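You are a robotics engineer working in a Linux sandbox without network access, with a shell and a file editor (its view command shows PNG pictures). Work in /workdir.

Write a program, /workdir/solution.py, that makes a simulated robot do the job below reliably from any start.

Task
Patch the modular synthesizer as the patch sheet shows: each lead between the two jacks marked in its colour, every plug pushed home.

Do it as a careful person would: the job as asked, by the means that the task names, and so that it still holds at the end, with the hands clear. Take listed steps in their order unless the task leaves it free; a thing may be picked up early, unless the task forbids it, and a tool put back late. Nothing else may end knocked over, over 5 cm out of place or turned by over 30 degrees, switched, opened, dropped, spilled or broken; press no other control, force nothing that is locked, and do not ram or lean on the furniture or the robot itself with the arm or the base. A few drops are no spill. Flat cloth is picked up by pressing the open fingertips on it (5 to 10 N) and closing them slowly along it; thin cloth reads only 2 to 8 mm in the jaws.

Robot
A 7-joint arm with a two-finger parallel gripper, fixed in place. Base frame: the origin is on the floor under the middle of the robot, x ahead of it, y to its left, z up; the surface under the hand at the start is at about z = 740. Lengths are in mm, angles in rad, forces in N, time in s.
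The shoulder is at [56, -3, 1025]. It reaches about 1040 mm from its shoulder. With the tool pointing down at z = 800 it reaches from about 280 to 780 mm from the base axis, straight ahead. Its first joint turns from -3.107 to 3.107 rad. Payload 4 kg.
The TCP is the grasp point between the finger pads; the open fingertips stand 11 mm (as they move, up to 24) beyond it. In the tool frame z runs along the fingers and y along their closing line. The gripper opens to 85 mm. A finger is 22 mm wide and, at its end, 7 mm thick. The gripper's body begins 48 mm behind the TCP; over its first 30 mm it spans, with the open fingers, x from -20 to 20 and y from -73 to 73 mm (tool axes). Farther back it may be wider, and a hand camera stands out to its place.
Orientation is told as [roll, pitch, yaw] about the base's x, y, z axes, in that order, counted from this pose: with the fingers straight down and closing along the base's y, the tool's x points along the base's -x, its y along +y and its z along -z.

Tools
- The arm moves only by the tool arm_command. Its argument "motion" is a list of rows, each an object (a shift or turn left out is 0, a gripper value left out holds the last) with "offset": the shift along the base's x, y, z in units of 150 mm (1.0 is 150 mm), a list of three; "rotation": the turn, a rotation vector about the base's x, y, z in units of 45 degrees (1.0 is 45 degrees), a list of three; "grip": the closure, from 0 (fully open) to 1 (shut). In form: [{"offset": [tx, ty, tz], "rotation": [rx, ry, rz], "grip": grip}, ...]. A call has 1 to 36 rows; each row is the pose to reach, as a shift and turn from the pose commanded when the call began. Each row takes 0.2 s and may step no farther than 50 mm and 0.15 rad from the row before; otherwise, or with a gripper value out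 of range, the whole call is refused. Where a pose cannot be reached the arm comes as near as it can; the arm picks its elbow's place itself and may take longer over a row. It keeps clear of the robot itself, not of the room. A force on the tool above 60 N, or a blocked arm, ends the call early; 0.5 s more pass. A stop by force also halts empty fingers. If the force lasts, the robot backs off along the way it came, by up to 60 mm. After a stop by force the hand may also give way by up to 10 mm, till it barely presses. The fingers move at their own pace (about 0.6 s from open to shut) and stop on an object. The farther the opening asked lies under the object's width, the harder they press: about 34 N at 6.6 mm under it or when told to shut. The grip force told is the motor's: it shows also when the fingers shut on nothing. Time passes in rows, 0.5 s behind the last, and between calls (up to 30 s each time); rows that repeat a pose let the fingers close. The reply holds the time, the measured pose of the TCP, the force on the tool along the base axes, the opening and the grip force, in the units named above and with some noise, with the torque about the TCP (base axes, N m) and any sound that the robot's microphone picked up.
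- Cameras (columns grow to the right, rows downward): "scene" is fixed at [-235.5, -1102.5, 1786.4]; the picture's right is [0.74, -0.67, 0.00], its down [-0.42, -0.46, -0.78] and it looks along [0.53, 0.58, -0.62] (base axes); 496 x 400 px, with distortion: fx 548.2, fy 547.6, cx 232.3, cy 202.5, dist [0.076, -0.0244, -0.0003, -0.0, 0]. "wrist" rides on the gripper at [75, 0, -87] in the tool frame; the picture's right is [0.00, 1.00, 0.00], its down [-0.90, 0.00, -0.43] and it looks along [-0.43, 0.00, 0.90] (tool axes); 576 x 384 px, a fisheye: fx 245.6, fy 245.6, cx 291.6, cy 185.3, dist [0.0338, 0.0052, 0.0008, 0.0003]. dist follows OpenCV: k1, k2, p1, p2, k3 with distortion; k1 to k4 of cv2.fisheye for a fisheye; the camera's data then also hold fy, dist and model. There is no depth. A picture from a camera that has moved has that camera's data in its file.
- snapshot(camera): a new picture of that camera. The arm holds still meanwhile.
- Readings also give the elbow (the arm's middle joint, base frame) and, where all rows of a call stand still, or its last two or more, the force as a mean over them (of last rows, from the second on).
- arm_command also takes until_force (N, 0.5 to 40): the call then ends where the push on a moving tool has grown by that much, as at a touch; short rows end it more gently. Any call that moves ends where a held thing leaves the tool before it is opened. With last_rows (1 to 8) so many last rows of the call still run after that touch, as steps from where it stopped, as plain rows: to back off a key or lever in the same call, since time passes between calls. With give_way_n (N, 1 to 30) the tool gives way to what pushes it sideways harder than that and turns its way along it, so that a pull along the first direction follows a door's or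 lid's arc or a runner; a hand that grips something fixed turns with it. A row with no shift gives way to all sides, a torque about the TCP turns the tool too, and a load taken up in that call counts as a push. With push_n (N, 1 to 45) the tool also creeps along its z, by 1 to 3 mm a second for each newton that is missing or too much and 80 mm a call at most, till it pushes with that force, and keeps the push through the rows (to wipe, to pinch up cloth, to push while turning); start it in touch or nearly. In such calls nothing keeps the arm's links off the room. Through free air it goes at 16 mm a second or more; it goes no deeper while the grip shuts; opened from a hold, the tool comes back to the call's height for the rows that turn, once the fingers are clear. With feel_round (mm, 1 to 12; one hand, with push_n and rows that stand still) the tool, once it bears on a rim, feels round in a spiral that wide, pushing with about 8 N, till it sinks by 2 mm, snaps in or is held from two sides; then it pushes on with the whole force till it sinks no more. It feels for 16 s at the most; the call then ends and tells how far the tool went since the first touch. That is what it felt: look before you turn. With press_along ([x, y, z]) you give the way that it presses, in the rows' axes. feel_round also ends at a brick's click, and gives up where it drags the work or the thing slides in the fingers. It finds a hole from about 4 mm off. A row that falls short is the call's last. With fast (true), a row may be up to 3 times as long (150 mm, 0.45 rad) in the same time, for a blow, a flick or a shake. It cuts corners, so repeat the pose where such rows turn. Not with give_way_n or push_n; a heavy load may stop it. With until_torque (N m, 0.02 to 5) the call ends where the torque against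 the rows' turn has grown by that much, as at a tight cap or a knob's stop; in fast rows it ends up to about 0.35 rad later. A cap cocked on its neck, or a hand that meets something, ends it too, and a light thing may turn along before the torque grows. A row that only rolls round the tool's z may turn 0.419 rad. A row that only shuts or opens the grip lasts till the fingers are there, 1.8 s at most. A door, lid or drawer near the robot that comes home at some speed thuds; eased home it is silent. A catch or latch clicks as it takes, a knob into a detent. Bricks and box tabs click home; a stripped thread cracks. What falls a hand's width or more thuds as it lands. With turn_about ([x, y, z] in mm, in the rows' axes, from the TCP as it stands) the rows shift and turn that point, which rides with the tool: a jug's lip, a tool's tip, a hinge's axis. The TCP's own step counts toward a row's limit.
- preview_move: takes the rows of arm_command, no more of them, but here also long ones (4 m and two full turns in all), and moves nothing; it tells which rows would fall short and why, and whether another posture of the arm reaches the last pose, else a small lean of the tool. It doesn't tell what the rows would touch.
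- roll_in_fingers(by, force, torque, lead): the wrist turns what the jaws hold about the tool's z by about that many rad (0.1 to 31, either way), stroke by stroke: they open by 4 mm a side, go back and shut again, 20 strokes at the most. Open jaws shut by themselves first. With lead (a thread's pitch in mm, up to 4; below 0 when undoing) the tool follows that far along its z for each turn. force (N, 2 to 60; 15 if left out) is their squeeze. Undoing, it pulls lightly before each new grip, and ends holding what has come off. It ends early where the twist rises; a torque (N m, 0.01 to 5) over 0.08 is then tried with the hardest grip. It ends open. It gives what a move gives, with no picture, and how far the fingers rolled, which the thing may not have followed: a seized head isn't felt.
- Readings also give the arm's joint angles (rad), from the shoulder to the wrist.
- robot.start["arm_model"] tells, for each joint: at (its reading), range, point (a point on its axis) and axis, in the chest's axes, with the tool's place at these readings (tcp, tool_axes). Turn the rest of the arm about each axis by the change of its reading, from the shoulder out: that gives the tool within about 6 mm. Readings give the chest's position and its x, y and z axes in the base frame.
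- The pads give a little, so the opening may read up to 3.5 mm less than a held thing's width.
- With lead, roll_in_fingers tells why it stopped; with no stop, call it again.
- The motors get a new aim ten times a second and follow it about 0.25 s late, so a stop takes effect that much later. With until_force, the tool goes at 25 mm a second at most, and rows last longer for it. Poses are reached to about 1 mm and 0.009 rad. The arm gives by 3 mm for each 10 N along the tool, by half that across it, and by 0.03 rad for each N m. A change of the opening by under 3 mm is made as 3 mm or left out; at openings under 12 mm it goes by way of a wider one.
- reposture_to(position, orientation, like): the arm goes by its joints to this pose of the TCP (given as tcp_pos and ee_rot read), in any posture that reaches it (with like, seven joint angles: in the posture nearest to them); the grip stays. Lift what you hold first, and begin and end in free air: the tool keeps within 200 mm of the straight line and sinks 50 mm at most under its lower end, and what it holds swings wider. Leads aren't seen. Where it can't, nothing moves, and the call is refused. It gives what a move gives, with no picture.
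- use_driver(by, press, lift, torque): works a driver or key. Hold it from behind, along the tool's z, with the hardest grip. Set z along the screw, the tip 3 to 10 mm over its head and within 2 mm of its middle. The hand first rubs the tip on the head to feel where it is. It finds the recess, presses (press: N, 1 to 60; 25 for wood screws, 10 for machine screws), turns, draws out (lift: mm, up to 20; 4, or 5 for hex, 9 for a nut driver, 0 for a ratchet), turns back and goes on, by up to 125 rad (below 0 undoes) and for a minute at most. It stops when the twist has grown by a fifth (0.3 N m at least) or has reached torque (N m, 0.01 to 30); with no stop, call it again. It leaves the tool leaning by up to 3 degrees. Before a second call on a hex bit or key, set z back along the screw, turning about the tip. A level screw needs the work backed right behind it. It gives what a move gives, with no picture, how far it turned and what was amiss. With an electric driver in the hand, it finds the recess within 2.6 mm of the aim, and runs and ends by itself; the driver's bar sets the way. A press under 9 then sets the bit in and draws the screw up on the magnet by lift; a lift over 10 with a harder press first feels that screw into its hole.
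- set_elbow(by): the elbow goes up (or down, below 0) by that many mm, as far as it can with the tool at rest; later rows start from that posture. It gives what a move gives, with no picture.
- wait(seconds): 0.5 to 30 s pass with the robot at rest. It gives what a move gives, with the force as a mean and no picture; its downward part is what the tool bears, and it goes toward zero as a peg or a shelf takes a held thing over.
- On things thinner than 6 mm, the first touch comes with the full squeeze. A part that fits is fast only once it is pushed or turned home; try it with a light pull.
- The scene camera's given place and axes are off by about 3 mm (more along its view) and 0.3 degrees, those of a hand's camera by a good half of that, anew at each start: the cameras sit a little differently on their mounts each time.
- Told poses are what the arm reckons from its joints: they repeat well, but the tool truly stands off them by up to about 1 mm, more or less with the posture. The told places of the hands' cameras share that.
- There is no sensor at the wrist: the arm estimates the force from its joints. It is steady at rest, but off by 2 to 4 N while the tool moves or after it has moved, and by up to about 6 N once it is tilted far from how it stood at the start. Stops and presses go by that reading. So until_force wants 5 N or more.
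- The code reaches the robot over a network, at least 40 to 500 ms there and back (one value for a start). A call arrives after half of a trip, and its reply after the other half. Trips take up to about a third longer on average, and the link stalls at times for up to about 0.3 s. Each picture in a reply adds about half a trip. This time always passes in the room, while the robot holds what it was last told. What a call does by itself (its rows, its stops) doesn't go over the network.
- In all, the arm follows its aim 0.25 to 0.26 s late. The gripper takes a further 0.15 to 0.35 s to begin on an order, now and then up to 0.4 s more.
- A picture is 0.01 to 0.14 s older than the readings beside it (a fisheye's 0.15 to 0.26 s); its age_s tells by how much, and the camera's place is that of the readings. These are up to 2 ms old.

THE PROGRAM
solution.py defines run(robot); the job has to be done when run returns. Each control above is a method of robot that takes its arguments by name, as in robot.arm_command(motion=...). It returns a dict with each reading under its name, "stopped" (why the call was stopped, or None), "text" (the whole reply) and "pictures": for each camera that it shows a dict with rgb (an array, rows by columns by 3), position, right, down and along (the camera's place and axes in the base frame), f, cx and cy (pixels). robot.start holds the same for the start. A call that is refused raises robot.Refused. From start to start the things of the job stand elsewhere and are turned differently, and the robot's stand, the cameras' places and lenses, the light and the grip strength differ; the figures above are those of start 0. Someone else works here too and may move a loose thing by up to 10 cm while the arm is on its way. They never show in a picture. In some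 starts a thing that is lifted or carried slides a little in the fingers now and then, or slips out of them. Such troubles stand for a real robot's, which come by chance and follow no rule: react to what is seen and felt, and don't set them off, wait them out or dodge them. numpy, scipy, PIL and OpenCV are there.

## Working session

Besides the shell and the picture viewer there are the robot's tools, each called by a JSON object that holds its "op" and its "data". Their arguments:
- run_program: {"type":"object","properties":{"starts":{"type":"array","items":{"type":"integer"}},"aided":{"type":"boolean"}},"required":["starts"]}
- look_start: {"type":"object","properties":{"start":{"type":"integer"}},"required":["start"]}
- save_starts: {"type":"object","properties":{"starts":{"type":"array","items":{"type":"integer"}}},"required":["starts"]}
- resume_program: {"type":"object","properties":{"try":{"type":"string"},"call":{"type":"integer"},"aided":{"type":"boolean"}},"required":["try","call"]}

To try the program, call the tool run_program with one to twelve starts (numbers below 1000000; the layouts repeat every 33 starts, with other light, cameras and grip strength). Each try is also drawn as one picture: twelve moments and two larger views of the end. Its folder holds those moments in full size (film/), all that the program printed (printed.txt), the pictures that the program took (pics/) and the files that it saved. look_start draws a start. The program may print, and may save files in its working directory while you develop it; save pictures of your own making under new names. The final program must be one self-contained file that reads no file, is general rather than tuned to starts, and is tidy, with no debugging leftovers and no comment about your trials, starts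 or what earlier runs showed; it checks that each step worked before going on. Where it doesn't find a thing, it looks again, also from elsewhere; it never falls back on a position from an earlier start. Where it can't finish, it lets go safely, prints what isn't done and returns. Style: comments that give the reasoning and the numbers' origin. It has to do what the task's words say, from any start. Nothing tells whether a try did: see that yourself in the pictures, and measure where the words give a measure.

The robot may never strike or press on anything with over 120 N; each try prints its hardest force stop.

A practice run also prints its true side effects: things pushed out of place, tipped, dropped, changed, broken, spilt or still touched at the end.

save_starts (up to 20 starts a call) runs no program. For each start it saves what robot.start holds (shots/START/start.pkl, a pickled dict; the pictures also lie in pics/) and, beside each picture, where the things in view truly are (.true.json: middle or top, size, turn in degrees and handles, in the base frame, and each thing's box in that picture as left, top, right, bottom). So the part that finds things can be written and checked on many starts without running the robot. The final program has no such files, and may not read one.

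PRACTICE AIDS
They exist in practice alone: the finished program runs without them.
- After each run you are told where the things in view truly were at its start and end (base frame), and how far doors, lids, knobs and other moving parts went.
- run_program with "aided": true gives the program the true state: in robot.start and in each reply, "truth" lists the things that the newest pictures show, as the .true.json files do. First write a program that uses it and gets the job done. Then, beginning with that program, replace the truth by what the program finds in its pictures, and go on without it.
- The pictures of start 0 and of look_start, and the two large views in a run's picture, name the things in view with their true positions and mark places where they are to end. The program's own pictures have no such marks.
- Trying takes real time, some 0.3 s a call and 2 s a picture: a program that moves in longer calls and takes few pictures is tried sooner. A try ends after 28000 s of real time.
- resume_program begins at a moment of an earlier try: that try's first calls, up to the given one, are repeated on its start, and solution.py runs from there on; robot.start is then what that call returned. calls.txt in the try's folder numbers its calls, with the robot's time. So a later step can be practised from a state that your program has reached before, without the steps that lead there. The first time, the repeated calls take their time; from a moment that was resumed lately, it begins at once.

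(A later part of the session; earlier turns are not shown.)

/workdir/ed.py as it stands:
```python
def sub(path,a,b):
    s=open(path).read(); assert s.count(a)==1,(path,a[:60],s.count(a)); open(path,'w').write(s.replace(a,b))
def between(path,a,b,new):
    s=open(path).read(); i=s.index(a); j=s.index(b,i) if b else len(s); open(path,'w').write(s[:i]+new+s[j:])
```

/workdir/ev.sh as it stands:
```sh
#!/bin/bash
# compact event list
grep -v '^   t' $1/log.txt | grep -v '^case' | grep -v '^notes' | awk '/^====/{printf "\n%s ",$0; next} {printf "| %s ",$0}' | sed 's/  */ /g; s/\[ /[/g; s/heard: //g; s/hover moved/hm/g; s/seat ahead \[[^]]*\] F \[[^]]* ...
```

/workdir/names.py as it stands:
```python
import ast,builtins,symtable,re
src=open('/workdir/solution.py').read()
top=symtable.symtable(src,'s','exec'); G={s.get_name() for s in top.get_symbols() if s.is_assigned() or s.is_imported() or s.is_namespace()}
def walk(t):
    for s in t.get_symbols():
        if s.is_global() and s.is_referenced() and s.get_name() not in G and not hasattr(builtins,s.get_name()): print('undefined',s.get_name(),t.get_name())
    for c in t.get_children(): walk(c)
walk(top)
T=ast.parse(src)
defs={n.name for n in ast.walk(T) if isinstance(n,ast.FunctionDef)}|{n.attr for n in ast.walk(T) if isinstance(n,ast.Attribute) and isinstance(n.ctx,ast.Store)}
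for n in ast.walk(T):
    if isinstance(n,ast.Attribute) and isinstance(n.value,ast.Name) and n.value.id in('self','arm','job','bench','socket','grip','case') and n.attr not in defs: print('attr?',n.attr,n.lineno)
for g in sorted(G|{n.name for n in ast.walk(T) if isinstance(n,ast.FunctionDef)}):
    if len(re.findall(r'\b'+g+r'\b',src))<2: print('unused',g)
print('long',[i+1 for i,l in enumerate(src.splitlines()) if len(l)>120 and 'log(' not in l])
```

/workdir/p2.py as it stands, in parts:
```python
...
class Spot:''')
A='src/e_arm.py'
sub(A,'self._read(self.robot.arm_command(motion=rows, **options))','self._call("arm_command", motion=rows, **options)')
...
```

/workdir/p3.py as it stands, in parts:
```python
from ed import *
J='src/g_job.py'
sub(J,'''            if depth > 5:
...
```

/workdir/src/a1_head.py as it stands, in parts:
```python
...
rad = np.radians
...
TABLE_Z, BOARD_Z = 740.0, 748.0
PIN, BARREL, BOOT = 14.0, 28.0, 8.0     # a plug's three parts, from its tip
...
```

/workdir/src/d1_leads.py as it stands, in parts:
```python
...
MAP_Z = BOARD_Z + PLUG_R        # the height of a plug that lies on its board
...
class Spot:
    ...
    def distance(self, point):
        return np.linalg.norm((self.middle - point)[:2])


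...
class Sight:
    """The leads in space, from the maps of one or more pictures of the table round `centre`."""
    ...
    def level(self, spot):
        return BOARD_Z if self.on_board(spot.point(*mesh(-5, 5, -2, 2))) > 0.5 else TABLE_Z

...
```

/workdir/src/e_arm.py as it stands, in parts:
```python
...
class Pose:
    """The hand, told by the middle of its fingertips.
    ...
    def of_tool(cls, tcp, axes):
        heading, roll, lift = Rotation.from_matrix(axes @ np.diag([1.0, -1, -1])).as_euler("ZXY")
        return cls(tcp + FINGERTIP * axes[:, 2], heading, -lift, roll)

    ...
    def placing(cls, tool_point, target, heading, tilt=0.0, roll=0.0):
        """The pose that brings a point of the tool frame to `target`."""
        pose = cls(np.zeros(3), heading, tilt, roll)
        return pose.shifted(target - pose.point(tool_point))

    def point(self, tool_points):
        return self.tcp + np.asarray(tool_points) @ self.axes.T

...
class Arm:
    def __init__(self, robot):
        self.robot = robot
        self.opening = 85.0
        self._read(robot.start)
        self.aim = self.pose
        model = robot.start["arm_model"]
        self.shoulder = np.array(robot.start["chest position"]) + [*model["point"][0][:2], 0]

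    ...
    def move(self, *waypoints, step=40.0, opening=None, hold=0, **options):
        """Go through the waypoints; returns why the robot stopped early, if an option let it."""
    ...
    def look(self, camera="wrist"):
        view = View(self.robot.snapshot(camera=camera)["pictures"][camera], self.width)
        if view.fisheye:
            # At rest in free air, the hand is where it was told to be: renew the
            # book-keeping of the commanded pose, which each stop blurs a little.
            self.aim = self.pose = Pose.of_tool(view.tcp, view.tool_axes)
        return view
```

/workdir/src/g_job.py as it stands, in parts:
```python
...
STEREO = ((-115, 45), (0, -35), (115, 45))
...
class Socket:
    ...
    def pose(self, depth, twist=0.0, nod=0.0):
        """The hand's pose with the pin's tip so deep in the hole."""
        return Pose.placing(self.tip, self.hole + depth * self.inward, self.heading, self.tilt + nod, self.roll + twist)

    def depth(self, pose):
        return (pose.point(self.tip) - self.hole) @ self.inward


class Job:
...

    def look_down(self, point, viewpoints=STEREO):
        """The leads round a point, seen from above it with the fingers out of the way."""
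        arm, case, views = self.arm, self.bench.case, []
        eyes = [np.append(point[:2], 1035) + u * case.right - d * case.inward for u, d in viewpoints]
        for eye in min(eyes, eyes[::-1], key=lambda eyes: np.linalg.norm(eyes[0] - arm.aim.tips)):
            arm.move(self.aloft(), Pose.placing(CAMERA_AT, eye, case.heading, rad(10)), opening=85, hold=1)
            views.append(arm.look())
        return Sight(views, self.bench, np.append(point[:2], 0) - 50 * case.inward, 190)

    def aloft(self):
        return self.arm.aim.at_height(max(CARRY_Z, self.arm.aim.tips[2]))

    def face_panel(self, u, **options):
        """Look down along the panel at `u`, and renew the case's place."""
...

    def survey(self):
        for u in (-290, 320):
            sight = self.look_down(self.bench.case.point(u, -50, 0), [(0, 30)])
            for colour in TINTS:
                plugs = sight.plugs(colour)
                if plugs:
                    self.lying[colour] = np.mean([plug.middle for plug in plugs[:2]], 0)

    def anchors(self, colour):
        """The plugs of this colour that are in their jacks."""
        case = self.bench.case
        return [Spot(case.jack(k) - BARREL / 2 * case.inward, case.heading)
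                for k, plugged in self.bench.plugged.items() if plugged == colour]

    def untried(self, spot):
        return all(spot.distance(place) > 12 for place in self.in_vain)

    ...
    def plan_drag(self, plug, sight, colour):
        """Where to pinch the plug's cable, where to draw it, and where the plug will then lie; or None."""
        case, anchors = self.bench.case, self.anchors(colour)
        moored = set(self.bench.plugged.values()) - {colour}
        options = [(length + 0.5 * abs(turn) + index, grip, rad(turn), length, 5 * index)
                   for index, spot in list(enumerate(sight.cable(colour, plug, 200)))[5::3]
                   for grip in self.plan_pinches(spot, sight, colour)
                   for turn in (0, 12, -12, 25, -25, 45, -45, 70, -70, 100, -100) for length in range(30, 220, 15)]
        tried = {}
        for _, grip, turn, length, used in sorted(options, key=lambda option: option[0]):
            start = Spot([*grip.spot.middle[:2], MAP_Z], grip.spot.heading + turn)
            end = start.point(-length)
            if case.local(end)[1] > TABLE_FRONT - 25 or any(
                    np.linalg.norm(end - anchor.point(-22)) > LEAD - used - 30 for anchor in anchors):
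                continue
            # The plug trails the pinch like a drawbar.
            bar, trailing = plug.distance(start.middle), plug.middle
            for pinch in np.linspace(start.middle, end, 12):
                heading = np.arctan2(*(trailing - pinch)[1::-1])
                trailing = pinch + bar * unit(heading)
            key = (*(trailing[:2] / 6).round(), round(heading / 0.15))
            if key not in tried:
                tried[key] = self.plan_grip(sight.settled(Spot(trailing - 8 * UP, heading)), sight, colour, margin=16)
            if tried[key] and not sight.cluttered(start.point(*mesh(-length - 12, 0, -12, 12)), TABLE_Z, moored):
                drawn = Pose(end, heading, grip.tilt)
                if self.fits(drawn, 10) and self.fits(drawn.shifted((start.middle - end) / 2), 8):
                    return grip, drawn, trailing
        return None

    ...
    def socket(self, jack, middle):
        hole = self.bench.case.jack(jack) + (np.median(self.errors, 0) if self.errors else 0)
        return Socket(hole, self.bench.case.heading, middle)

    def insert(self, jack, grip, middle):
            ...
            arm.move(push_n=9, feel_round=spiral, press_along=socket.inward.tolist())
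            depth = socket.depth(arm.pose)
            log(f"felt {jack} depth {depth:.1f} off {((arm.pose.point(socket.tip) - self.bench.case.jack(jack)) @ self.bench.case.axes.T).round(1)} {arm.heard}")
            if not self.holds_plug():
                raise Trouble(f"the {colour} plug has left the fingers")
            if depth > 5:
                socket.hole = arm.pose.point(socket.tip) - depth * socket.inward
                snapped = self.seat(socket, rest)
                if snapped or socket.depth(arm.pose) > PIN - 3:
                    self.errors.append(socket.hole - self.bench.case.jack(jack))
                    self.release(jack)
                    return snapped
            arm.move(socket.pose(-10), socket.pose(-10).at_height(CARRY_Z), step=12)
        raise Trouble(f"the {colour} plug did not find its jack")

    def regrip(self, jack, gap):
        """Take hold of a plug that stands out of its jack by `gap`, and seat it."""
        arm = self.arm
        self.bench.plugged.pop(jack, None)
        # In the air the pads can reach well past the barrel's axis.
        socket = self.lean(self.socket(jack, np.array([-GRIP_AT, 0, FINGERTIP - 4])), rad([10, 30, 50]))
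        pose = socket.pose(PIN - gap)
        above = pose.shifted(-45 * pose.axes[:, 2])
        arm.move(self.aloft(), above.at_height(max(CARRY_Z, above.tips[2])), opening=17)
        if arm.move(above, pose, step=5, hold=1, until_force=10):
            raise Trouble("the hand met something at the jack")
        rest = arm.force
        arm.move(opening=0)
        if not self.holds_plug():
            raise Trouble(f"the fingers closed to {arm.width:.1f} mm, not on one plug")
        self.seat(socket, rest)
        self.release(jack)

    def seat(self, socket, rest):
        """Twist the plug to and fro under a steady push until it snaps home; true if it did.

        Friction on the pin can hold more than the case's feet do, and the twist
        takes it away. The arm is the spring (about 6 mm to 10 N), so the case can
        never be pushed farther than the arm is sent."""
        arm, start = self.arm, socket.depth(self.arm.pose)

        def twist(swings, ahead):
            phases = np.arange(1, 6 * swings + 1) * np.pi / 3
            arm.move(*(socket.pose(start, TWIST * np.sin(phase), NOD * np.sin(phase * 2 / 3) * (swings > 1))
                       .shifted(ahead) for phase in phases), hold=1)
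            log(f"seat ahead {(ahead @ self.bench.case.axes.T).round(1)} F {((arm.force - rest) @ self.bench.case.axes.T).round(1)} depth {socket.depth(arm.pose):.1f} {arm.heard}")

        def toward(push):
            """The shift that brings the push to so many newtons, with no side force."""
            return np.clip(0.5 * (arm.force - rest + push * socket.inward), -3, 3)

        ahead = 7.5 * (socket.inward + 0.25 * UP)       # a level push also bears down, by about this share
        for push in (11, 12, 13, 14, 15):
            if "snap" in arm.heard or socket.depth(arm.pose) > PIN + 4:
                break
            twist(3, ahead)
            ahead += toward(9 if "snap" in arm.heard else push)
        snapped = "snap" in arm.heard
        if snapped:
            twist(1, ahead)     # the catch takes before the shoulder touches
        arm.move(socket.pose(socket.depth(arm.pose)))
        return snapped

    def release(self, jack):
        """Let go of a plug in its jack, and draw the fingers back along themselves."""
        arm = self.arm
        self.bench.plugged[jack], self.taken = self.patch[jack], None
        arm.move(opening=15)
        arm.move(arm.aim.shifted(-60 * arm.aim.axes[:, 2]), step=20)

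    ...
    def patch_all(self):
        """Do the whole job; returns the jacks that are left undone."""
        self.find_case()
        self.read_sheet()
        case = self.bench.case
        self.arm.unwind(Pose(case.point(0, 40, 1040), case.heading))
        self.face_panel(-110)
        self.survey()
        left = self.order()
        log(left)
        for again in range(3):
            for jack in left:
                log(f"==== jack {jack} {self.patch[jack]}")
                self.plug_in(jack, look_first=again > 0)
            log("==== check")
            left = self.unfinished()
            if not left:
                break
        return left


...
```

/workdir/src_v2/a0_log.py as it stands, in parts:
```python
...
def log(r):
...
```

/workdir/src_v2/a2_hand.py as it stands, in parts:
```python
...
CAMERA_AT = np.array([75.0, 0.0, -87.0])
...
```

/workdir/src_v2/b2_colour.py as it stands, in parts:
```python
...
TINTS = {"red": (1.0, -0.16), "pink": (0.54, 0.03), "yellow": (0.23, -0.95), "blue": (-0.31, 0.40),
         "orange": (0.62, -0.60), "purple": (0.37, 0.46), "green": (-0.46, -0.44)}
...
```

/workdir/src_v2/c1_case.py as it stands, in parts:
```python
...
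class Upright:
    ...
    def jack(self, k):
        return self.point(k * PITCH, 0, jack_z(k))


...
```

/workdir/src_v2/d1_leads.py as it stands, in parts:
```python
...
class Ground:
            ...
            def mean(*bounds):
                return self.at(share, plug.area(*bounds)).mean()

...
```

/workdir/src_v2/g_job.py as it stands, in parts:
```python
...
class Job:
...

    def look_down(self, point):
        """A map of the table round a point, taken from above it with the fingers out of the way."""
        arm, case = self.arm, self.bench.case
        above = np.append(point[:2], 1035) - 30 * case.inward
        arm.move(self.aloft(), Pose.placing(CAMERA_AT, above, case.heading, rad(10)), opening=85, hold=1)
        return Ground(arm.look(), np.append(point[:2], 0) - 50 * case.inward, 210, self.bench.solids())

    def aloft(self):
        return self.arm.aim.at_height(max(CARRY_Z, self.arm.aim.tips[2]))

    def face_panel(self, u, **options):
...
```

```bash
cd /workdir && rm -rf src_v3 && cp -r src src_v3 && python3 - <<'E'
from ed import *
sub('src/e_arm.py','''        self.opening = 85.0
        self._read''','''        self.opening = 85.0
        self.lens_ahead = 0.0       # how far the hand camera sits ahead of its told place
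        self._read''')
sub('src/e_arm.py','''            self.aim = self.pose = Pose.of_tool(view.tcp, view.tool_axes)
''','''            self.aim = self.pose = Pose.of_tool(view.tcp, view.tool_axes)
            view.pos += self.lens_ahead * view.axes[:, 2]
''')
between('src/g_job.py','    def look_down(','    def aloft(','''    def look_down(self, point):
        """The leads round a point, seen from above it with the fingers out of the way."""
        arm, case, views = self.arm, self.bench.case, []
        eyes = [np.append(point[:2], 1035) + u * case.right - d * case.inward for u, d in STEREO]
        for eye in min(eyes, eyes[::-1], key=lambda eyes: np.linalg.norm(eyes[0] - arm.aim.tips)):
            arm.move(self.aloft(), Pose.placing(CAMERA_AT, eye, case.heading, rad(10)), opening=85, hold=1)
            views.append(arm.look())
        return Sight(views, self.bench, np.append(point[:2], 0) - 50 * case.inward, 190)

''')
between('src/g_job.py','    def survey(self):','    def anchors(','''    def survey(self):
        """Note where each lead lies. The plugs on the boards, whose height is known,
        also tell the camera's largest error: its place along its own view."""
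        too_high = []
        for u in (-290, 320):
            sight = self.look_down(self.bench.case.point(u, -50, 0))
            for colour in TINTS:
                plugs = sight.plugs(colour)[:2]
                if plugs:
                    self.lying[colour] = np.mean([plug.middle for plug in plugs], 0)
                too_high += [plug.middle[2] - MAP_Z for plug in plugs if sight.level(plug) == BOARD_Z]
        log(f"too high {np.round(too_high, 1)}")
        if len(too_high) > 3:
            self.arm.lens_ahead = np.clip(np.median(too_high), -7, 7)

''')
sub('src/g_job.py','''                if snapped or socket.depth(arm.pose) > PIN - 3:
                    self.errors.append(socket.hole - self.bench.case.jack(jack))
                    self.release(jack)
''','''                if snapped:
                    self.errors.append(socket.hole - self.bench.case.jack(jack))
                if snapped or self.stuck(socket):
                    self.release(jack)
''')
sub('src/g_job.py','''    def regrip(self''','''    def stuck(self, socket):
        """Draw the plug out gently; true, with the hand back in place, if the jack holds on to it."""
        here = self.arm.aim
        held = self.arm.move(socket.pose(-10), step=1.5, until_force=7)
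        log(f"stuck {held}")
        if held:
            self.arm.move(here, step=3)
        return bool(held)

    def regrip(self''')
sub('src/g_job.py','for length in range(30, 220, 15)]','for length in range(45, 220, 15)]')
sub('src/g_job.py','''            key = (*(trailing[:2] / 6)''','''            if plug.distance(trailing) < 30:    # a shorter way is lost as the cable springs back
                continue
            key = (*(trailing[:2] / 6)''')
sub('src/g_job.py','''        self.face_panel(-110)
        self.survey()
''','''        self.face_panel(-110)
        self.survey()
        self.face_panel(110)
''')
E
./mk.sh; python3 names.py
```

```text
unused LOG
unused run
long [7, 8]
```

{"op": "run_program", "data": {"starts": [78,110,115,131,148,152]}}

```text
start 78: the program ran to its end; ended at 993 s after 484 calls; force stops 0; side effects: none; picture: runs/022_start78/film.png
truly, at the start (base frame, mm): red synthesizer lead middle [416.0, -194.0, 750.0]; orange synthesizer lead middle [-36.0, -657.0, 750.0]; orange mini jack plug middle [60.0, -734.0, 753.0], turned -135.0 degrees; orange mini jack plug middle [39.0, -755.0, 753.0], turned -135.0 degrees; blue synthesizer lead middle [46.0, -575.0, 750.0]; blue mini jack plug middle [143.0, -652.0, 753.0], turned -135.0 degrees; blue mini jack plug middle [122.0, -673.0, 753.0], turned -135.0 degrees; purple synthesizer lead middle [5.0, -616.0, 750.0]; purple mini jack plug middle [102.0, -693.0, 753.0], turned -135.0 degrees; purple mini jack plug middle [80.0, -714.0, 753.0], turned -135.0 degrees; yellow synthesizer lead middle [457.0, -153.0, 750.0]; yellow mini jack plug middle [554.0, -229.0, 753.0], turned -135.0 degrees; green synthesizer lead middle [87.0, -535.0,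 750.0]; green mini jack plug middle [184.0, -611.0, 753.0], turned -135.0 degrees; green mini jack plug middle [163.0, -632.0, 753.0], turned -135.0 degrees; pink synthesizer lead middle [498.0, -112.0, 750.0]
truly, at the end (base frame, mm): red synthesizer lead middle [287.0, -220.0, 787.0]; red mini jack plug middle [383.0, -275.0, 844.0], turned -132.0 degrees; orange synthesizer lead middle [175.0, -349.0, 798.0]; orange mini jack plug middle [241.0, -434.0, 844.0], turned -132.0 degrees; orange mini jack plug middle [269.0, -403.0, 844.0], turned -132.0 degrees; blue synthesizer lead middle [200.0, -313.0, 777.0]; blue mini jack plug middle [255.0, -418.0, 810.0], turned -132.0 degrees; blue mini jack plug middle [312.0, -355.0, 810.0], turned -131.0 degrees; purple synthesizer lead middle [166.0, -365.0, 787.0]; purple mini jack plug middle [213.0, -466.0, 844.0], turned -132.0 degrees; purple mini jack plug middle [284.0, -387.0, 810.0], turned -131.0 degrees; yellow synthesizer lead middle [245.0, -269.0, 806.0]; yellow mini jack plug middle [298.0, -371.0, 844.0], turned -132.0 degrees; yellow mini jack plug middle [355.0, -307.0, 844.0], turned -132.0 degrees; green synthesizer lead middle [127.0, -391.0, 778.0]; green mini jack plug middle [199.0, -482.0, 810.0], turned -132.0 degrees
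All 14 plugs are home.

start 110: the program ran to its end; ended at 900 s after 413 calls; force stops 0; side effects: none; picture: runs/022_start110/film.png
truly, at the start (base frame, mm): red synthesizer lead middle [437.0, 353.0, 750.0]; red mini jack plug middle [560.0, 370.0, 753.0], turned -89.0 degrees; red mini jack plug middle [560.0, 340.0, 753.0], turned -89.0 degrees; orange synthesizer lead middle [431.0, -292.0, 750.0]; orange mini jack plug middle [554.0, -277.0, 753.0], turned -90.0 degrees; orange mini jack plug middle [554.0, -307.0, 753.0], turned -90.0 degrees; blue synthesizer lead middle [431.0, -176.0, 750.0]; blue mini jack plug middle [554.0, -161.0, 753.0], turned -90.0 degrees; blue mini jack plug middle [554.0, -191.0, 753.0], turned -90.0 degrees; purple synthesizer lead middle [431.0, -234.0, 750.0]; purple mini jack plug middle [554.0, -219.0, 753.0], turned -90.0 degrees; purple mini jack plug middle [554.0, -249.0, 753.0], turned -90.0 degrees; yellow synthesizer lead middle [436.0, 411.0, 750.0]; yellow mini jack plug middle [559.0, 428.0, 753.0], turned -89.0 degrees; yellow mini jack plug middle [559.0, 398.0, 753.0], turned -89.0 degrees; green synthesizer lead middle [431.0, -118.0, 750.0]
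truly, at the end (base frame, mm): red synthesizer lead middle [403.0, 274.0, 788.0]; red mini jack plug middle [502.0, 214.0, 810.0], turned -100.0 degrees; red mini jack plug middle [513.0, 277.0, 844.0], turned -100.0 degrees; orange synthesizer lead middle [376.0, 103.0, 798.0]; orange mini jack plug middle [477.0, 66.0, 844.0], turned -100.0 degrees; orange mini jack plug middle [484.0, 108.0, 844.0], turned -99.0 degrees; blue synthesizer lead middle [378.0, 147.0, 778.0]; blue mini jack plug middle [480.0, 88.0, 810.0], turned -100.0 degrees; blue mini jack plug middle [495.0, 171.0, 810.0], turned -99.0 degrees; purple synthesizer lead middle [377.0, 86.0, 787.0]; purple mini jack plug middle [470.0, 24.0, 844.0], turned -100.0 degrees; purple mini jack plug middle [488.0, 129.0, 810.0], turned -99.0 degrees; yellow synthesizer lead middle [394.0, 212.0, 804.0]; yellow mini jack plug middle [491.0, 150.0, 844.0], turned -100.0 degrees; yellow mini jack plug middle [506.0, 235.0, 844.0], turned -100.0 degrees; green synthesizer lead middle [356.0, 38.0, 777.0]
All 14 plugs are home.

start 115: the program ran to its end; ended at 1041 s after 524 calls; force stops 0; side effects: none; picture: runs/022_start115/film.png
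truly, at the start (base frame, mm): red synthesizer lead middle [264.0, 487.0, 750.0]; red mini jack plug middle [341.0, 584.0, 753.0], turned -45.0 degrees; red mini jack plug middle [362.0, 563.0, 753.0], turned -45.0 degrees; orange synthesizer lead middle [720.0, 32.0, 750.0]; orange mini jack plug middle [798.0, 128.0, 753.0], turned -46.0 degrees; orange mini jack plug middle [818.0, 106.0, 753.0], turned -46.0 degrees; blue synthesizer lead middle [639.0, 115.0, 750.0]; blue mini jack plug middle [717.0, 211.0, 753.0], turned -46.0 degrees; blue mini jack plug middle [738.0, 189.0, 753.0], turned -46.0 degrees; purple synthesizer lead middle [680.0, 73.0, 750.0]; purple mini jack plug middle [757.0, 169.0, 753.0], turned -46.0 degrees; purple mini jack plug middle [778.0, 148.0, 753.0], turned -46.0 degrees; yellow synthesizer lead middle [223.0, 528.0, 750.0]; yellow mini jack plug middle [300.0, 625.0, 753.0], turned -45.0 degrees; yellow mini jack plug middle [321.0, 604.0, 753.0], turned -45.0 degrees; green synthesizer lead middle [599.0, 157.0, 750.0]
truly, at the end (base frame, mm): red synthesizer lead middle [328.0, 386.0, 787.0]; red mini jack plug middle [423.0, 443.0, 810.0], turned -43.0 degrees; red mini jack plug middle [377.0, 487.0, 844.0], turned -43.0 degrees; orange synthesizer lead middle [442.0, 281.0, 797.0]; orange mini jack plug middle [532.0, 341.0, 844.0], turned -43.0 degrees; orange mini jack plug middle [501.0, 370.0, 844.0], turned -43.0 degrees; blue synthesizer lead middle [411.0, 302.0, 778.0]; blue mini jack plug middle [517.0, 356.0, 810.0], turned -43.0 degrees; blue mini jack plug middle [455.0, 414.0, 810.0], turned -43.0 degrees; purple synthesizer lead middle [461.0, 268.0, 788.0]; purple mini jack plug middle [564.0,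 312.0, 844.0], turned -43.0 degrees; purple mini jack plug middle [486.0, 385.0, 810.0], turned -43.0 degrees; yellow synthesizer lead middle [367.0, 350.0, 805.0]; yellow mini jack plug middle [470.0, 399.0, 844.0], turned -44.0 degrees; yellow mini jack plug middle [408.0, 458.0, 844.0], turned -43.0 degrees; green synthesizer lead middle [488.0, 226.0, 778.0]
red lead, jack 4 from the left: the red plug has slipped in the fingers
pink lead, jack 5 from the left: the pink plug has slipped in the fingers
All 14 plugs are home.

start 131: the program ran to its end; ended at 2456 s after 1349 calls; force stops 0; side effects: none; picture: runs/022_start131/film.png
truly, at the start (base frame, mm): red synthesizer lead middle [372.0, 17.0, 750.0]; red mini jack plug middle [495.0, 23.0, 753.0], turned -94.0 degrees; red mini jack plug middle [493.0, -7.0, 753.0], turned -94.0 degrees; orange synthesizer lead middle [381.0, -642.0, 750.0]; orange mini jack plug middle [504.0, -627.0, 753.0], turned -90.0 degrees; orange mini jack plug middle [504.0, -657.0, 753.0], turned -90.0 degrees; blue synthesizer lead middle [381.0, -526.0, 750.0]; blue mini jack plug middle [504.0, -511.0, 753.0], turned -90.0 degrees; blue mini jack plug middle [504.0, -541.0, 753.0], turned -90.0 degrees; purple synthesizer lead middle [381.0, -584.0, 750.0]; purple mini jack plug middle [504.0, -569.0, 753.0], turned -90.0 degrees; purple mini jack plug middle [504.0, -599.0, 753.0], turned -90.0 degrees; yellow synthesizer lead middle [376.0, 75.0, 750.0]; yellow mini jack plug middle [500.0, 81.0, 753.0], turned -94.0 degrees; yellow mini jack plug middle [497.0, 51.0, 753.0], turned -94.0 degrees; green synthesizer lead middle [381.0, -468.0, 750.0]
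truly, at the end (base frame, mm): red synthesizer lead middle [349.0, -85.0, 789.0]; red mini jack plug middle [451.0, -130.0, 810.0], turned -97.0 degrees; red mini jack plug middle [459.0, -66.0, 844.0], turned -97.0 degrees; orange synthesizer lead middle [331.0, -243.0, 797.0]; orange mini jack plug middle [433.0, -278.0, 844.0], turned -97.0 degrees; orange mini jack plug middle [438.0, -236.0, 844.0], turned -97.0 degrees; blue synthesizer lead middle [330.0, -204.0, 778.0]; blue mini jack plug middle [435.0, -257.0, 810.0], turned -97.0 degrees; blue mini jack plug middle [446.0, -172.0, 810.0], turned -97.0 degrees; purple synthesizer lead middle [332.0, -263.0, 787.0]; purple mini jack plug middle [427.0, -320.0, 844.0], turned -98.0 degrees; purple mini jack plug middle [441.0, -215.0, 810.0], turned -97.0 degrees; yellow synthesizer lead middle [346.0, -134.0, 802.0]; yellow mini jack plug middle [443.0, -193.0, 844.0], turned -98.0 degrees; yellow mini jack plug middle [454.0, -109.0, 844.0], turned -97.0 degrees; green synthesizer lead middle [314.0, -308.0, 777.0]
green lead, jack 12 from the left: stopped in row 7: the held thing left the tool; the commanded pose is now the measured one
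blue lead, jack 6 from the left: stopped in row 6: the held thing left the tool; the commanded pose is now the measured one
pink lead, jack 2 from the left: stopped in row 5: the held thing left the tool; the commanded pose is now the measured one
pink lead, jack 2 from the left: the pink plug has slipped in the fingers
pink lead, jack 2 from the left: the pink plug has slipped in the fingers
pink lead, jack 2 from the left: no loose pink plug was found
pink lead, jack 2 from the left: no loose pink plug was found
pink lead, jack 2 from the left: no loose pink plug was found
pink lead, jack 5 from the left: no loose pink plug was found
pink lead, jack 2 from the left: no room for the fingers at the jack
pink lead, jack 2 from the left: no room for the fingers at the jack
pink lead, jack 2 from the left: stopped in row 7: the held thing left the tool; the commanded pose is now the measured one
pink lead, jack 2 from the left: no room for the fingers at the jack
pink lead, jack 2 from the left: no room for the fingers at the jack
pink lead, jack 2 from the left: no room for the fingers at the jack
pink lead, jack 2 from the left: no room for the fingers at the jack
pink lead, jack 2 from the left: no room for the fingers at the jack
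pink lead, jack 2 from the left: no room for the fingers at the jack
pink lead, jack 2 from the left: no room for the fingers at the jack
pink lead, jack 2 from the left: no room for the fingers at the jack
pink lead, jack 2 from the left: no room for the fingers at the jack
Not seen home: pink plug in jack 2 from the left

start 148: the program ran to its end; ended at 8093 s after 4421 calls; force stops 0; side effects: none; picture: runs/022_start148/film.png
truly, at the start (base frame, mm): red synthesizer lead middle [264.0, 487.0, 750.0]; red mini jack plug middle [341.0, 584.0, 753.0], turned -45.0 degrees; red mini jack plug middle [362.0, 563.0, 753.0], turned -45.0 degrees; orange synthesizer lead middle [720.0, 32.0, 750.0]; orange mini jack plug middle [798.0, 128.0, 753.0], turned -46.0 degrees; orange mini jack plug middle [818.0, 106.0, 753.0], turned -46.0 degrees; blue synthesizer lead middle [639.0, 115.0, 750.0]; blue mini jack plug middle [717.0, 211.0, 753.0], turned -46.0 degrees; blue mini jack plug middle [738.0, 189.0, 753.0], turned -46.0 degrees; purple synthesizer lead middle [680.0, 73.0, 750.0]; purple mini jack plug middle [757.0, 169.0, 753.0], turned -46.0 degrees; purple mini jack plug middle [778.0, 148.0, 753.0], turned -46.0 degrees; yellow synthesizer lead middle [223.0, 528.0, 750.0]; yellow mini jack plug middle [300.0, 625.0, 753.0], turned -45.0 degrees; yellow mini jack plug middle [321.0, 604.0, 753.0], turned -45.0 degrees; green synthesizer lead middle [599.0, 157.0, 750.0]
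truly, at the end (base frame, mm): red synthesizer lead middle [319.0, 394.0, 788.0]; red mini jack plug middle [424.0, 443.0, 810.0], turned -43.0 degrees; red mini jack plug middle [377.0, 487.0, 844.0], turned -43.0 degrees; orange synthesizer lead middle [517.0, 196.0, 785.0]; orange mini jack plug middle [532.0, 341.0, 844.0], turned -43.0 degrees; orange mini jack plug middle [565.0, 142.0, 753.0], turned -80.0 degrees; blue synthesizer lead middle [411.0, 302.0, 778.0]; blue mini jack plug middle [517.0, 356.0, 810.0], turned -43.0 degrees; blue mini jack plug middle [455.0, 414.0, 810.0], turned -43.0 degrees; purple synthesizer lead middle [461.0, 269.0, 788.0]; purple mini jack plug middle [564.0, 312.0, 844.0], turned -43.0 degrees; purple mini jack plug middle [486.0, 385.0, 810.0], turned -42.0 degrees; yellow synthesizer lead middle [367.0, 348.0, 807.0]; yellow mini jack plug middle [470.0, 400.0, 844.0], turned -44.0 degrees; yellow mini jack plug middle [408.0, 458.0, 844.0], turned -43.0 degrees; green synthesizer lead middle [481.0, 233.0, 778.0]
orange lead, jack 9 from the left: the orange plug has left the fingers
orange lead, jack 9 from the left: the orange lead is caught
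orange lead, jack 9 from the left: a finger came down on something
orange lead, jack 9 from the left: no loose orange plug was found
orange lead, jack 9 from the left: the fingers closed to 10.8 mm, not on one cable
orange lead, jack 9 from the left: the fingers closed to 0.0 mm, not on one cable
red lead, jack 1 from the left: a finger came down on something
red lead, jack 1 from the left: a finger came down on something
orange lead, jack 9 from the left: no loose orange plug was found
orange lead, jack 9 from the left: no loose orange plug was found
orange lead, jack 9 from the left: no loose orange plug was found
orange lead, jack 9 from the left: no loose orange plug was found
orange lead, jack 9 from the left: no loose orange plug was found
orange lead, jack 9 from the left: no loose orange plug was found
orange lead, jack 9 from the left: no loose orange plug was found
orange lead, jack 9 from the left: no loose orange plug was found
orange lead, jack 9 from the left: no loose orange plug was found
orange lead, jack 9 from the left: no loose orange plug was found
orange lead, jack 9 from the left: no loose orange plug was found
orange lead, jack 9 from the left: no loose orange plug was found
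Not seen home: orange plug in jack 9 from the left

start 152: the program ran to its end; ended at 966 s after 486 calls; force stops 0; side effects: none; picture: runs/022_start152/film.png
truly, at the start (base frame, mm): red synthesizer lead middle [431.0, 57.0, 750.0]; red mini jack plug middle [554.0, 72.0, 753.0], turned -90.0 degrees; red mini jack plug middle [554.0, 42.0, 753.0], turned -90.0 degrees; orange synthesizer lead middle [431.0, -592.0, 750.0]; orange mini jack plug middle [554.0, -577.0, 753.0], turned -90.0 degrees; orange mini jack plug middle [554.0, -607.0, 753.0], turned -90.0 degrees; blue synthesizer lead middle [431.0, -476.0, 750.0]; blue mini jack plug middle [554.0, -461.0, 753.0], turned -90.0 degrees; blue mini jack plug middle [554.0, -491.0, 753.0], turned -90.0 degrees; purple synthesizer lead middle [431.0, -534.0, 750.0]; purple mini jack plug middle [554.0, -519.0, 753.0], turned -90.0 degrees; purple mini jack plug middle [554.0, -549.0, 753.0], turned -90.0 degrees; yellow synthesizer lead middle [431.0, 115.0, 750.0]; yellow mini jack plug middle [554.0, 130.0, 753.0], turned -90.0 degrees; yellow mini jack plug middle [554.0, 100.0, 753.0], turned -90.0 degrees; green synthesizer lead middle [431.0, -418.0, 750.0]
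truly, at the end (base frame, mm): red synthesizer lead middle [379.0, -37.0, 787.0]; red mini jack plug middle [484.0, -84.0, 810.0], turned -93.0 degrees; red mini jack plug middle [487.0, -20.0, 844.0], turned -92.0 degrees; orange synthesizer lead middle [373.0, -205.0, 797.0]; orange mini jack plug middle [478.0, -233.0, 844.0], turned -93.0 degrees; orange mini jack plug middle [480.0, -191.0, 844.0], turned -92.0 degrees; blue synthesizer lead middle [369.0, -165.0, 777.0]; blue mini jack plug middle [479.0, -212.0, 810.0], turned -93.0 degrees; blue mini jack plug middle [482.0, -127.0, 810.0], turned -92.0 degrees; purple synthesizer lead middle [375.0, -227.0, 789.0]; purple mini jack plug middle [476.0, -276.0, 844.0], turned -93.0 degrees; purple mini jack plug middle [480.0, -170.0, 810.0], turned -92.0 degrees; yellow synthesizer lead middle [375.0, -103.0, 807.0]; yellow mini jack plug middle [481.0, -148.0, 844.0], turned -93.0 degrees; yellow mini jack plug middle [485.0, -63.0, 844.0], turned -92.0 degrees; green synthesizer lead middle [361.0, -276.0, 778.0]
green lead, jack 14 from the left: stopped in row 7: the held thing left the tool; the commanded pose is now the measured one
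purple lead, jack 8 from the left: stopped in row 6: the held thing left the tool; the commanded pose is now the measured one
All 14 plugs are home.
```

```bash
cd /workdir; ./ev.sh runs/022_start131 | grep -E "too high|TROUBLE" | cut -c1-3800; echo; ./ev.sh runs/022_start148 | grep -E "too high|TROUBLE" | cut -c1-3500;
```

```text
| sheet 0.89 [399 -230 740] | too high [1 0.8 0.5 0.9 0.8 0.8 1.5 1.8 1.8 1.8 2.3 1.9 1.6 0.9] | [6, 4, 2, -2, 5, 0, 3, 1, -7, -4, -6, -3, -5, -1] 
== 4 green | f [240 15 754] h-20 | drag to [191 158 754] | pinched 2.9 at [215 87 748] touch 741.4 | f [220 86 746] h-24 | drag to [179 165 754] | pinched 3.2 at [201 126 742] touch 740.6 | f [217 125 746] h-50 | hm 0.9 m0.98 | picked w=11.2 touch 741.7 r -0.2 m [3.5 0.9 21.5] | TROUBLE stopped in row 7: the held thing left the tool; the commanded pose is now the measured one | gap 4 None 0.38 | gap 4 None 0.38 | gap 4 None 0.38 | f [250 94 754] h-59 | hm 1.0 m0.97 | picked w=10.9 touch 749.4 r -0.5 m [3 -0.4 21.4] | slip 0.6 w=10.9 | felt 4 depth 9.7 off [0.9 -9.7 -0.7] | S 14.8 snap | S 14.7 
== -2 blue | f [215 74 746] h-41 | drag to [157 141 754] | pinched 3.2 at [187 107 741] touch 740.5 | f [186 109 747] h-39 p8 | hm 0.4 m0.98 | picked w=11.2 touch 739.9 r -0.5 m [2.8 0.1 20.1] | TROUBLE stopped in row 6: the held thing left the tool; the commanded pose is now the measured one | gap -2 None 0.33 | gap -2 None 0.34 | gap -2 None 0.28 | f [191 80 747] h-45 p7 | hm 0.9 m0.98 | picked w=10.2 touch 740.4 r -0.2 m [3 0.5 19.8] | slip 1.1 w=10.2 | felt -2 depth 8.7 off [-0.7 -8.7 -0 ] | S 10.5 | S 14.1 snap | S 14.9 
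== -6 pink | f [-328 -7 754] h3 [-358 -6 754] h2 | drag to [-324 82 754] | pinched 3.2 at [-326 37 750] touch 748.6 | f [-324 37 754] h1 [-356 16 754] h-4 | hm 0.4 m0.98 | picked w=10.2 touch 749.6 r -0.3 m [3.4 0.3 21.4] | TROUBLE stopped in row 5: the held thing left the tool; the commanded pose is now the measured one | gap -6 None 0.32 | gap -6 None 0.30 | gap -6 None 0.32 | f [-320 23 754] h-9 [-357 17 754] h-5 | hm 0.1 m0.99 | picked w=10.2 touch 749.3 r -0.6 m [2.8 -0.3 21.7] | slip 4.6 w=10.2 | TROUBLE the pink plug has slipped in the fingers | gap -6 None 0.32 | gap -6 None 0.30 | gap -6 None 0.33 | f [-318 23 754] h-5 [-340 24 754] h-10 | drag to [-326 112 754] | pinched 3.5 at [-322 68 752] touch 748.4 | f [-320 67 754] h-1 [-341 42 754] h-13 | hm 0.1 m0.99 | picked w=10.2 touch 749.6 r -0.3 m [3.9 0 21.7] | slip 4.3 w=10.2 | TROUBLE the pink plug has slipped in the fingers | gap -6 3.0 0.32 | gap -6 None 0.30 | gap -6 None 0.32 | TROUBLE no loose pink plug was found | gap -6 None 0.33 | gap -6 None 0.30 | gap -6 None 0.32 | TROUBLE no loose pink plug was found | gap -6 3.5 0.32 | gap -6 None 0.31 | gap -6 None 0.33 | TROUBLE no loose pink plug was found 
== -3 pink | TROUBLE no loose pink plug was found | f [-332 56 754] h-5 | drag to [-347 159 754] | pinched 3.2 at [-335 116 752] touch 748.4 | f [-319 75 754] h6 [-339 99 754] h-8 | drag to [-310 164 754] | pinched 3.2 at [-314 120 752] touch 748.5 | f [-312 118 754] h11 [-337 99 754] h-1 | hm 1.0 m0.99 | picked w=10.2 touch 749.5 r -0.4 m [3.1 -0.3 21.5] | slip 3.6 w=10.2 | felt -3 depth 12.8 off [0.4 -12.8 -1.2] | S 17.9 snap | S 18.0 
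== -6 pink | gap -6 3.75 0.32 | gap -6 None 0.30 | gap -6 None 0.32 | f [-319 99 754] h73 | hm 1.1 m0.99 | picked w=10.9 touch 749.3 r -0.6 m [3.9 -0.5 22.2] | slip 1.1 w=10.9 | room 0.0 lean [10 0] | TROUBLE no room for the fingers at the jack | gap -6 3.25 0.33 | gap -6 None 0.29 | gap -6 None 0.33 | f [-319 98 754] h75 | hm 1.1 m0.98 | picked w=11.2 touch 749.5 r -0.4 m [4.3 0 22 ] | slip 3.3 w=10.9 | room 0.0 lean [10 0] | TROUBLE no room for the fingers at the jack | gap -6 3.25 0.32 | gap -6 None 0.29 | gap -6 None 0.33 | f [-319 96 754] h75 | drag to [-232 119 754] | pinched 3.2 at [-276 107 752] touch 748.5 | f [-275 105 754] h74 | hm 1.2 m0.98 | picked w=10.9 touch 749.5 r -0.4 m [2.7 0.7 21.6] | TROUBLE stopped in row 7: the held thing left the tool; the commanded pose is now the measured one | gap -6 None 0.30 | gap -6 None 0.30 | gap -6 None 0.34 | f [-279 93 754] h69 | hm 1.2 m0.99 | picked w=11.2 touch 749.5 r -0.4 m [3.7 0.3 21.9] | slip -0.7 w=10.9 | room 0.0 lean [10 0] | TROUBLE no room for the fingers at the jack | gap -6 None 0.31 | gap -6 None 0.31 | gap -6 None 0.32 | f [-278 93 754] h68 | drag to [-196 128 754] | pinched 3.5 at [-236 109 751] touch 748.5 | f [-241 111 754] h56 | hm 0.8 m0.98 | picked w=10.9 touch 749.4 r -0.5 m [3 -1.1 21.7] | slip 0.8 w=10.9 | room 0.0 lean [10 0] | TROUBLE no room for the fingers at the jack | gap -6 3.25 0.31 | gap -6 None 0.30 | gap -6 None 0.33 | f [-241 110 754] h57 | hm 1.0 m0.98 | picked w=10.2 touch 749.5 r -0.4 m [3.4 0.4 21.7] | slip 0.1 w=10.9 | room 0.0 lean [10 0] | TROUBLE no room for the fingers at the jack 
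== -6 pink | gap -6 None 0.30 | gap -6 None 0.30 | gap -6 None 0.32 | f [-241 110 755] h57 p7 | hm 0.9 m0.99 | picked w=10.2 touch 747.9 r -0.6 m [3.3 -0.3 19.9] | slip 0.1 w=10.2 | room 0.0 lean [10 0] | TROUBLE no room for the fingers at the jack | gap -6 None 0.30 | gap -6 None 0.30 | gap -6 None 0.32 | f [-241 110 756] h57 p9 | hm 0.9 m0.99 | picked w=10.2 touch 748.0 r -0.3 m [3.6 0.1 19.7] | slip 0.1 w=10.2 | room 0.0 lean [10 0] | TROUBLE no room for the fingers at the jack | gap -6 3.25 0.30 | gap -6 None 0.30 | gap -6 None 0.32 | f [-240 110 756] h57 p11 | drag to [-163 153 754] | pinched 2.6 at [-203 132 761] touch 748.6 | f [-202 133 756] h57 p9 | hm 0.1 m0.97 | picked w=10.9 touch 747.5 r -0.6 m [2.3 -0.5 19.8] | slip 0.1 w=10.2 | room 0.0 lean [10 0] | TROUBLE no room for the fingers at the jack | gap -6 None 0.31 | gap -6 None 0.30 | gap -6 None 0.32 | f [-200 134 756] h57 p11 | hm 0.4 m0.97 | picked w=10.2 touch 747.7 r -0.5 m [2.2 -1 20 ] | slip -0.2 w=10.2 | room 0.0 lean [10 0] | TROUBLE no room for the fingers at the jack | gap -6 3.25 0.31 | gap -6 None 0.30 | gap -6 None 0.32 | f [-199 134 756] h58 p10 | fish [-147 160 779] [-147 160 870] [-260 110 830] [-251 123 776] | pinched 2.9 at [-147 160 757] touch 741.3 | f [-280 86 754] h53 | hm 0.8 m0.98 | picked w=10.2 touch 749.4 r -0.5 m [2.6 0.2 21.7] | slip -0.2 w=10.2 | room 0.0 lean [10 0] | TROUBLE no room for the fingers at the jack | gap -6 None 0.32 | gap -6 None 0.29 | gap -6 None 0.32 | f [-278 86 754] h55 | hm 0.7 m0.98 | picked w=10.2 touch 749.4 r -0.5 m [3.7 -0.3 21.9] | slip -0.4 w=10.2 | room 0.0 lean [10 0] | TROUBLE no room for the fingers at the jack 

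| sheet 0.85 [417 -112 740] | too high [3.1 3 4 3.6 3.2 3.5 4.5 4.3 3.5 3.1 4.2 4.1 4.7 4.9] | [6, 4, 2, -2, 5, 0, 3, 1, -7, -4, -6, -3, -5, -1] 
== 1 orange | f [194 100 754] h-34 | hm 3.8 m0.80 | picked w=9.6 touch 745.5 r 0.0 m [4.4 -0.3 20.3] | slip 0.1 w=9.6 | felt 1 depth 7.3 off [5.2 -7.3 -2.2] | TROUBLE the orange plug has left the fingers | gap 1 None 0.48 | gap 1 None 0.44 | gap 1 None 0.51 | f [-19 49 752] h37 p30 | fish [81 167 786] [81 167 960] [228 110 920] [191 162 794] | pinched 3.1 at [81 167 764] touch 740.0 | TROUBLE the orange lead is caught | gap 1 None 0.49 | gap 1 None 0.45 | gap 1 None 0.50 | f [-14 71 767] h42 p16 | fish [42 116 821] [42 116 885] [260 110 845] [247 128 778] | pinched 2.9 at [42 116 799] touch 740.0 | f [179 128 746] h-155 | drag to [161 165 754] | pinched 2.9 at [172 121 802] touch 740.0 | f [177 129 746] h-146 | drag to [146 167 754] | pinched 2.9 at [167 127 793] touch 740.0 | f [177 131 746] h-140 | hm 7.8 m0.89 | hm 0.7 m0.85 | TROUBLE a finger came down on something | gap 1 None 0.48 | gap 1 None 0.45 | gap 1 None 0.52 | f [174 120 746] h-125 | drag to [180 129 754] | pinched 2.9 at [148 97 767] touch 740.0 | fish [157 131 789] [157 131 880] [260 110 840] [249 126 778] | pinched 2.9 at [157 131 767] touch 740.0 | fish [252 118 793] [252 118 860] [260 110 820] [253 120 774] | pinched 2.9 at [252 118 771] touch 740.0 | TROUBLE no loose orange plug was found | gap 1 None 0.52 | gap 1 None 0.47 | gap 1 None 0.53 | fish [219 143 777] [219 143 925] [260 110 885] [238 141 784] | pinched 10.8 at [219 143 755] touch 749.8 | TROUBLE the fingers closed to 10.8 mm, not on one cable | gap 1 None 0.49 | gap 1 None 0.46 | gap 1 None 0.52 | fish [183 150 770] [183 150 960] [257 110 920] [226 154 790] | pinched 2.9 at [183 150 748] touch 740.6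 | fish [256 97 792] [256 110 880] [260 110 840] [249 126 778] | pinched 2.9 at [256 97 770] touch 740.0 | fish [254 116 792] [254 116 875] [260 110 835] [250 125 777] | pinched 0.0 at [254 116 770] touch 740.0 | TROUBLE the fingers closed to 0.0 mm, not on one cable 
== -7 red | f [-212 -33 754] h-3 [-243 -33 754] h-2 | drag to [-224 58 754] | pinched 2.9 at [-215 14 753] touch 750.8 | f [-221 11 754] h-9 [-245 -1 754] h-7 | hm 1.3 m0.97 | TROUBLE a finger came down on something | f [-221 11 754] h-9 [-245 -1 754] h-7 | hm 1.0 m0.96 | TROUBLE a finger came down on something | f [-221 11 754] h-8 [-245 -1 754] h-7 | drag to [-231 99 754] | pinched 3.6 at [-227 55 751] touch 748.6 | f [-230 53 754] h-6 [-247 32 754] h-10 | drag to [-238 142 754] | pinched 3.6 at [-234 97 752] touch 748.5 | f [-233 89 754] h-7 [-249 63 754] h-14 | drag to [-244 177 754] | pinched 3.6 at [-239 133 752] touch 748.5 | f [-238 128 754] h-10 [-253 90 754] h-21 | hm 1.4 m0.98 | picked w=10.3 touch 749.5 r -0.5 m [3.4 0.2 21.7] | slip -0.4 w=10.3 | felt -7 depth 6.9 off [4.4 -6.8 -0.9] | S 12.1 snap | S 12.1 
== 1 orange | gap 1 None 0.49 | gap 1 None 0.45 | gap 1 None 0.51 | fish [184 160 769] [184 160 960] [257 110 920] [226 154 790] | pinched 2.9 at [184 160 747] touch 740.4 | fish [256 91 793] [256 110 880] [260 110 840] [249 126 778] | pinched 2.9 at [256 91 771] touch 740.0 | fish [252 121 791] [252 121 880] [260 110 840] [249 126 778] | pinched 2.9 at [252 121 769] touch 758.1 | TROUBLE no loose orange plug was found | gap 1 None 0.49 | gap 1 None 0.45 | gap 1 None 0.51 | fish [246 126 793] [246 126 880] [260 110 840] [249 126 778] | pinched 2.9 at [246 126 771] touch 755.4 | fish [249 125 794] [249 125 885] [260 110 845] [247 128 778] | pinched 2.9 at [249 125 772] touch 756.8 | fish [253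 116 792] [253 116 880] [260 110 840] [249 126 778] | pinched 2.9 at [253 116 770] touch 740.0 | TROUBLE no loose orange plug was found | gap 1 None 0.50 | gap 1 None 0.45 | gap 1 None 0.51 | fish [245 130 793] [245 130 885] [260 110 845] [247 128 778] | pinched 2.9 at [245 130 771] touch 756.0 | fish [250 118 792] [250 118 875] [260 110 835] [250 125 777] | pinched 2.9 at [250 118 770] touch 740.0 | fish [249 123 792] [249 123 880] [260 110 840] [249 126 778] | pinched 2.9 at [249 123 770] touch 740.0 | TROUBLE no loose orange plug was found | gap 1 None 0.49 | gap 1 None 0.44 | gap 1 None 0.52 | fish [248 123 793] [248 123 880] [260 110 840] [249 126 778] | pinched 2.9 at [248 123 771] touch 740.0 | fish [247 126 793] [247 126 880] [260 110 840] [249 126 778] | pinched 2.9 at [247 126 771] touch 756.7 | fish [243 126 793] [243 126 880] [260 110 840] [249 126 778] | pinched 2.9 at [243 126 771] touch 740.0 | TROUBLE no loose orange plug was found | gap 1 None 0.51 | gap 1 None 0.44 | gap 1 None 0.53 | fish [251 118 792] [251 118 875] [260 110 835] [250 125 777] | pinched 2.9 at [251 118 770] touch 740.0 | fish [201 163 785] [201 163 940] [260 110 900] [235 146 786] | pinched 2.9 at [201 163 763] touch 747.1 | fish [263 95 794] [263 110 875] [260 110 835] [250 125 777] | pinched 3.1 at [263 95 772] touch 740.0 | TROUBLE no loose orange plug was found | gap 1 None 0.48 | gap 1 None 0.45 | gap 1 None 0.52 | fish [253 117 791] [253 117 870] [260 110 830] [251 123 776] | pinched 2.9 at [253 117 769] touch 740.0 | fish [246 129 792] [246 129 880] [260 110 840] [249 126 778] | pinched 2.9 at [246 129 770] touch 758.9 | fish [246 120 794] [246 120 880] [260 110 840] [249 126 778] | pinched 3.1 at [246 120 772] touch 756.2 | TROUBLE no loose orange plug was found 
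== 1 orange | gap 1 None 0.50 | gap 1 None 0.45 | gap 1 None 0.52 | fish [251 116 792] [251 116 870] [260 110 830] [251 123 776] | pinched 2.9 at [251 116 770] touch 740.0 | fish [246 125 793] [246 125 880] [260 110 840] [249 126 778] | pinched 2.9 at [246 125 771] touch 740.0 | fish [245 126 792] [245 126 880] [260 110 840] [249 126 778] | pinched 3.1 at [245 126 770] touch 758.9 | TROUBLE no loose orange plug was found | gap 1 None 0.49 | gap 1 None 0.45 | gap 1 None 0.52 | fish [246 124 793] [246 124 880] [260 110 840] [249 126 778] | pinched 2.9 at [246 124 771] touch 757.5 | fish [252 118 792] [252 118 875] [260 110 835] [250 125 777] | pinched 2.9 at [252 118 770] touch 740.0 | fish [201 164 787] [201 164 940] [260 110 900] [235 146 786] | pinched 2.9 at [201 164 765] touch 740.0 | TROUBLE no loose orange plug was found | gap 1 None 0.49 | gap 1 None 0.45 | gap 1 None 0.52 | fish [263 101 792] [263 110 880] [260 110 840] [249 126 778] | pinched 2.9 at [263 101 770] touch 759.0 | fish [255 111 791] [255 111 870] [260 110 830] [251 123 776] | pinched 2.9 at [255 111 769] touch 740.0 | fish [248 128 792] [248 128 880] [260 110 840] [249 126 778] | pinched 2.9 at [248 128 770] touch 753.4 | TROUBLE no loose orange plug was found | gap 1 None 0.48 | gap 1 None 0.45 | gap 1 None 0.53 | fish [247 126 792] [247 126 880] [260 110 840] [249 126 778] | pinched 2.9 at [247 126 770] touch 759.0 | fish [249 117 792] [249 117 875] [260 110 835] [250 125 777] | pinched 2.9 at [249 117 770] touch 740.0 | fish [243 136 793] [243 136 885] [260 110 845] [247 128 778] | pinched 2.9 at [243 136 771] touch 756.7 | TROUBLE no loose orange plug was found | gap 1 None 0.49 | gap 1 None 0.45 | gap 1 None 0.52 | fish [251 122 794] [251 122 880] [260 110 840] [249 126 778] | pinched 2.9 at [251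 122 772] touch 758.8 | fish [251 122 793] [251 122 880] [260 110 840] [249 126 778] | pinched 2.9 at [251 122 771] touch 759.0 | fish [248 126 794] [248 126 880] [260 110 840] [249 126 778] | pinched 2.9 at [248 126 772] touch 758.8 | TROUBLE no loose orange plug was found | gap 1 None 0.48 | gap 1 None 0.45 | gap 1 None 0.52 | fish [206 157 787] [206 157 940] [260 110 900] [235 146 786] | pinched 2.9 at [206 157 765] touch 740.0 | fish [266 100 792] [266 110 880] [260 110 840] [249 126 778] | pinched 2.4 at [266 100 770] touch 759.0 | fish [247 127 791] [247 127 885] [260 110 845] [247 128 778] | pinched 2.9 at [247 127 769] touch 758.9 | TROUBLE no loose orange plug was found 
```

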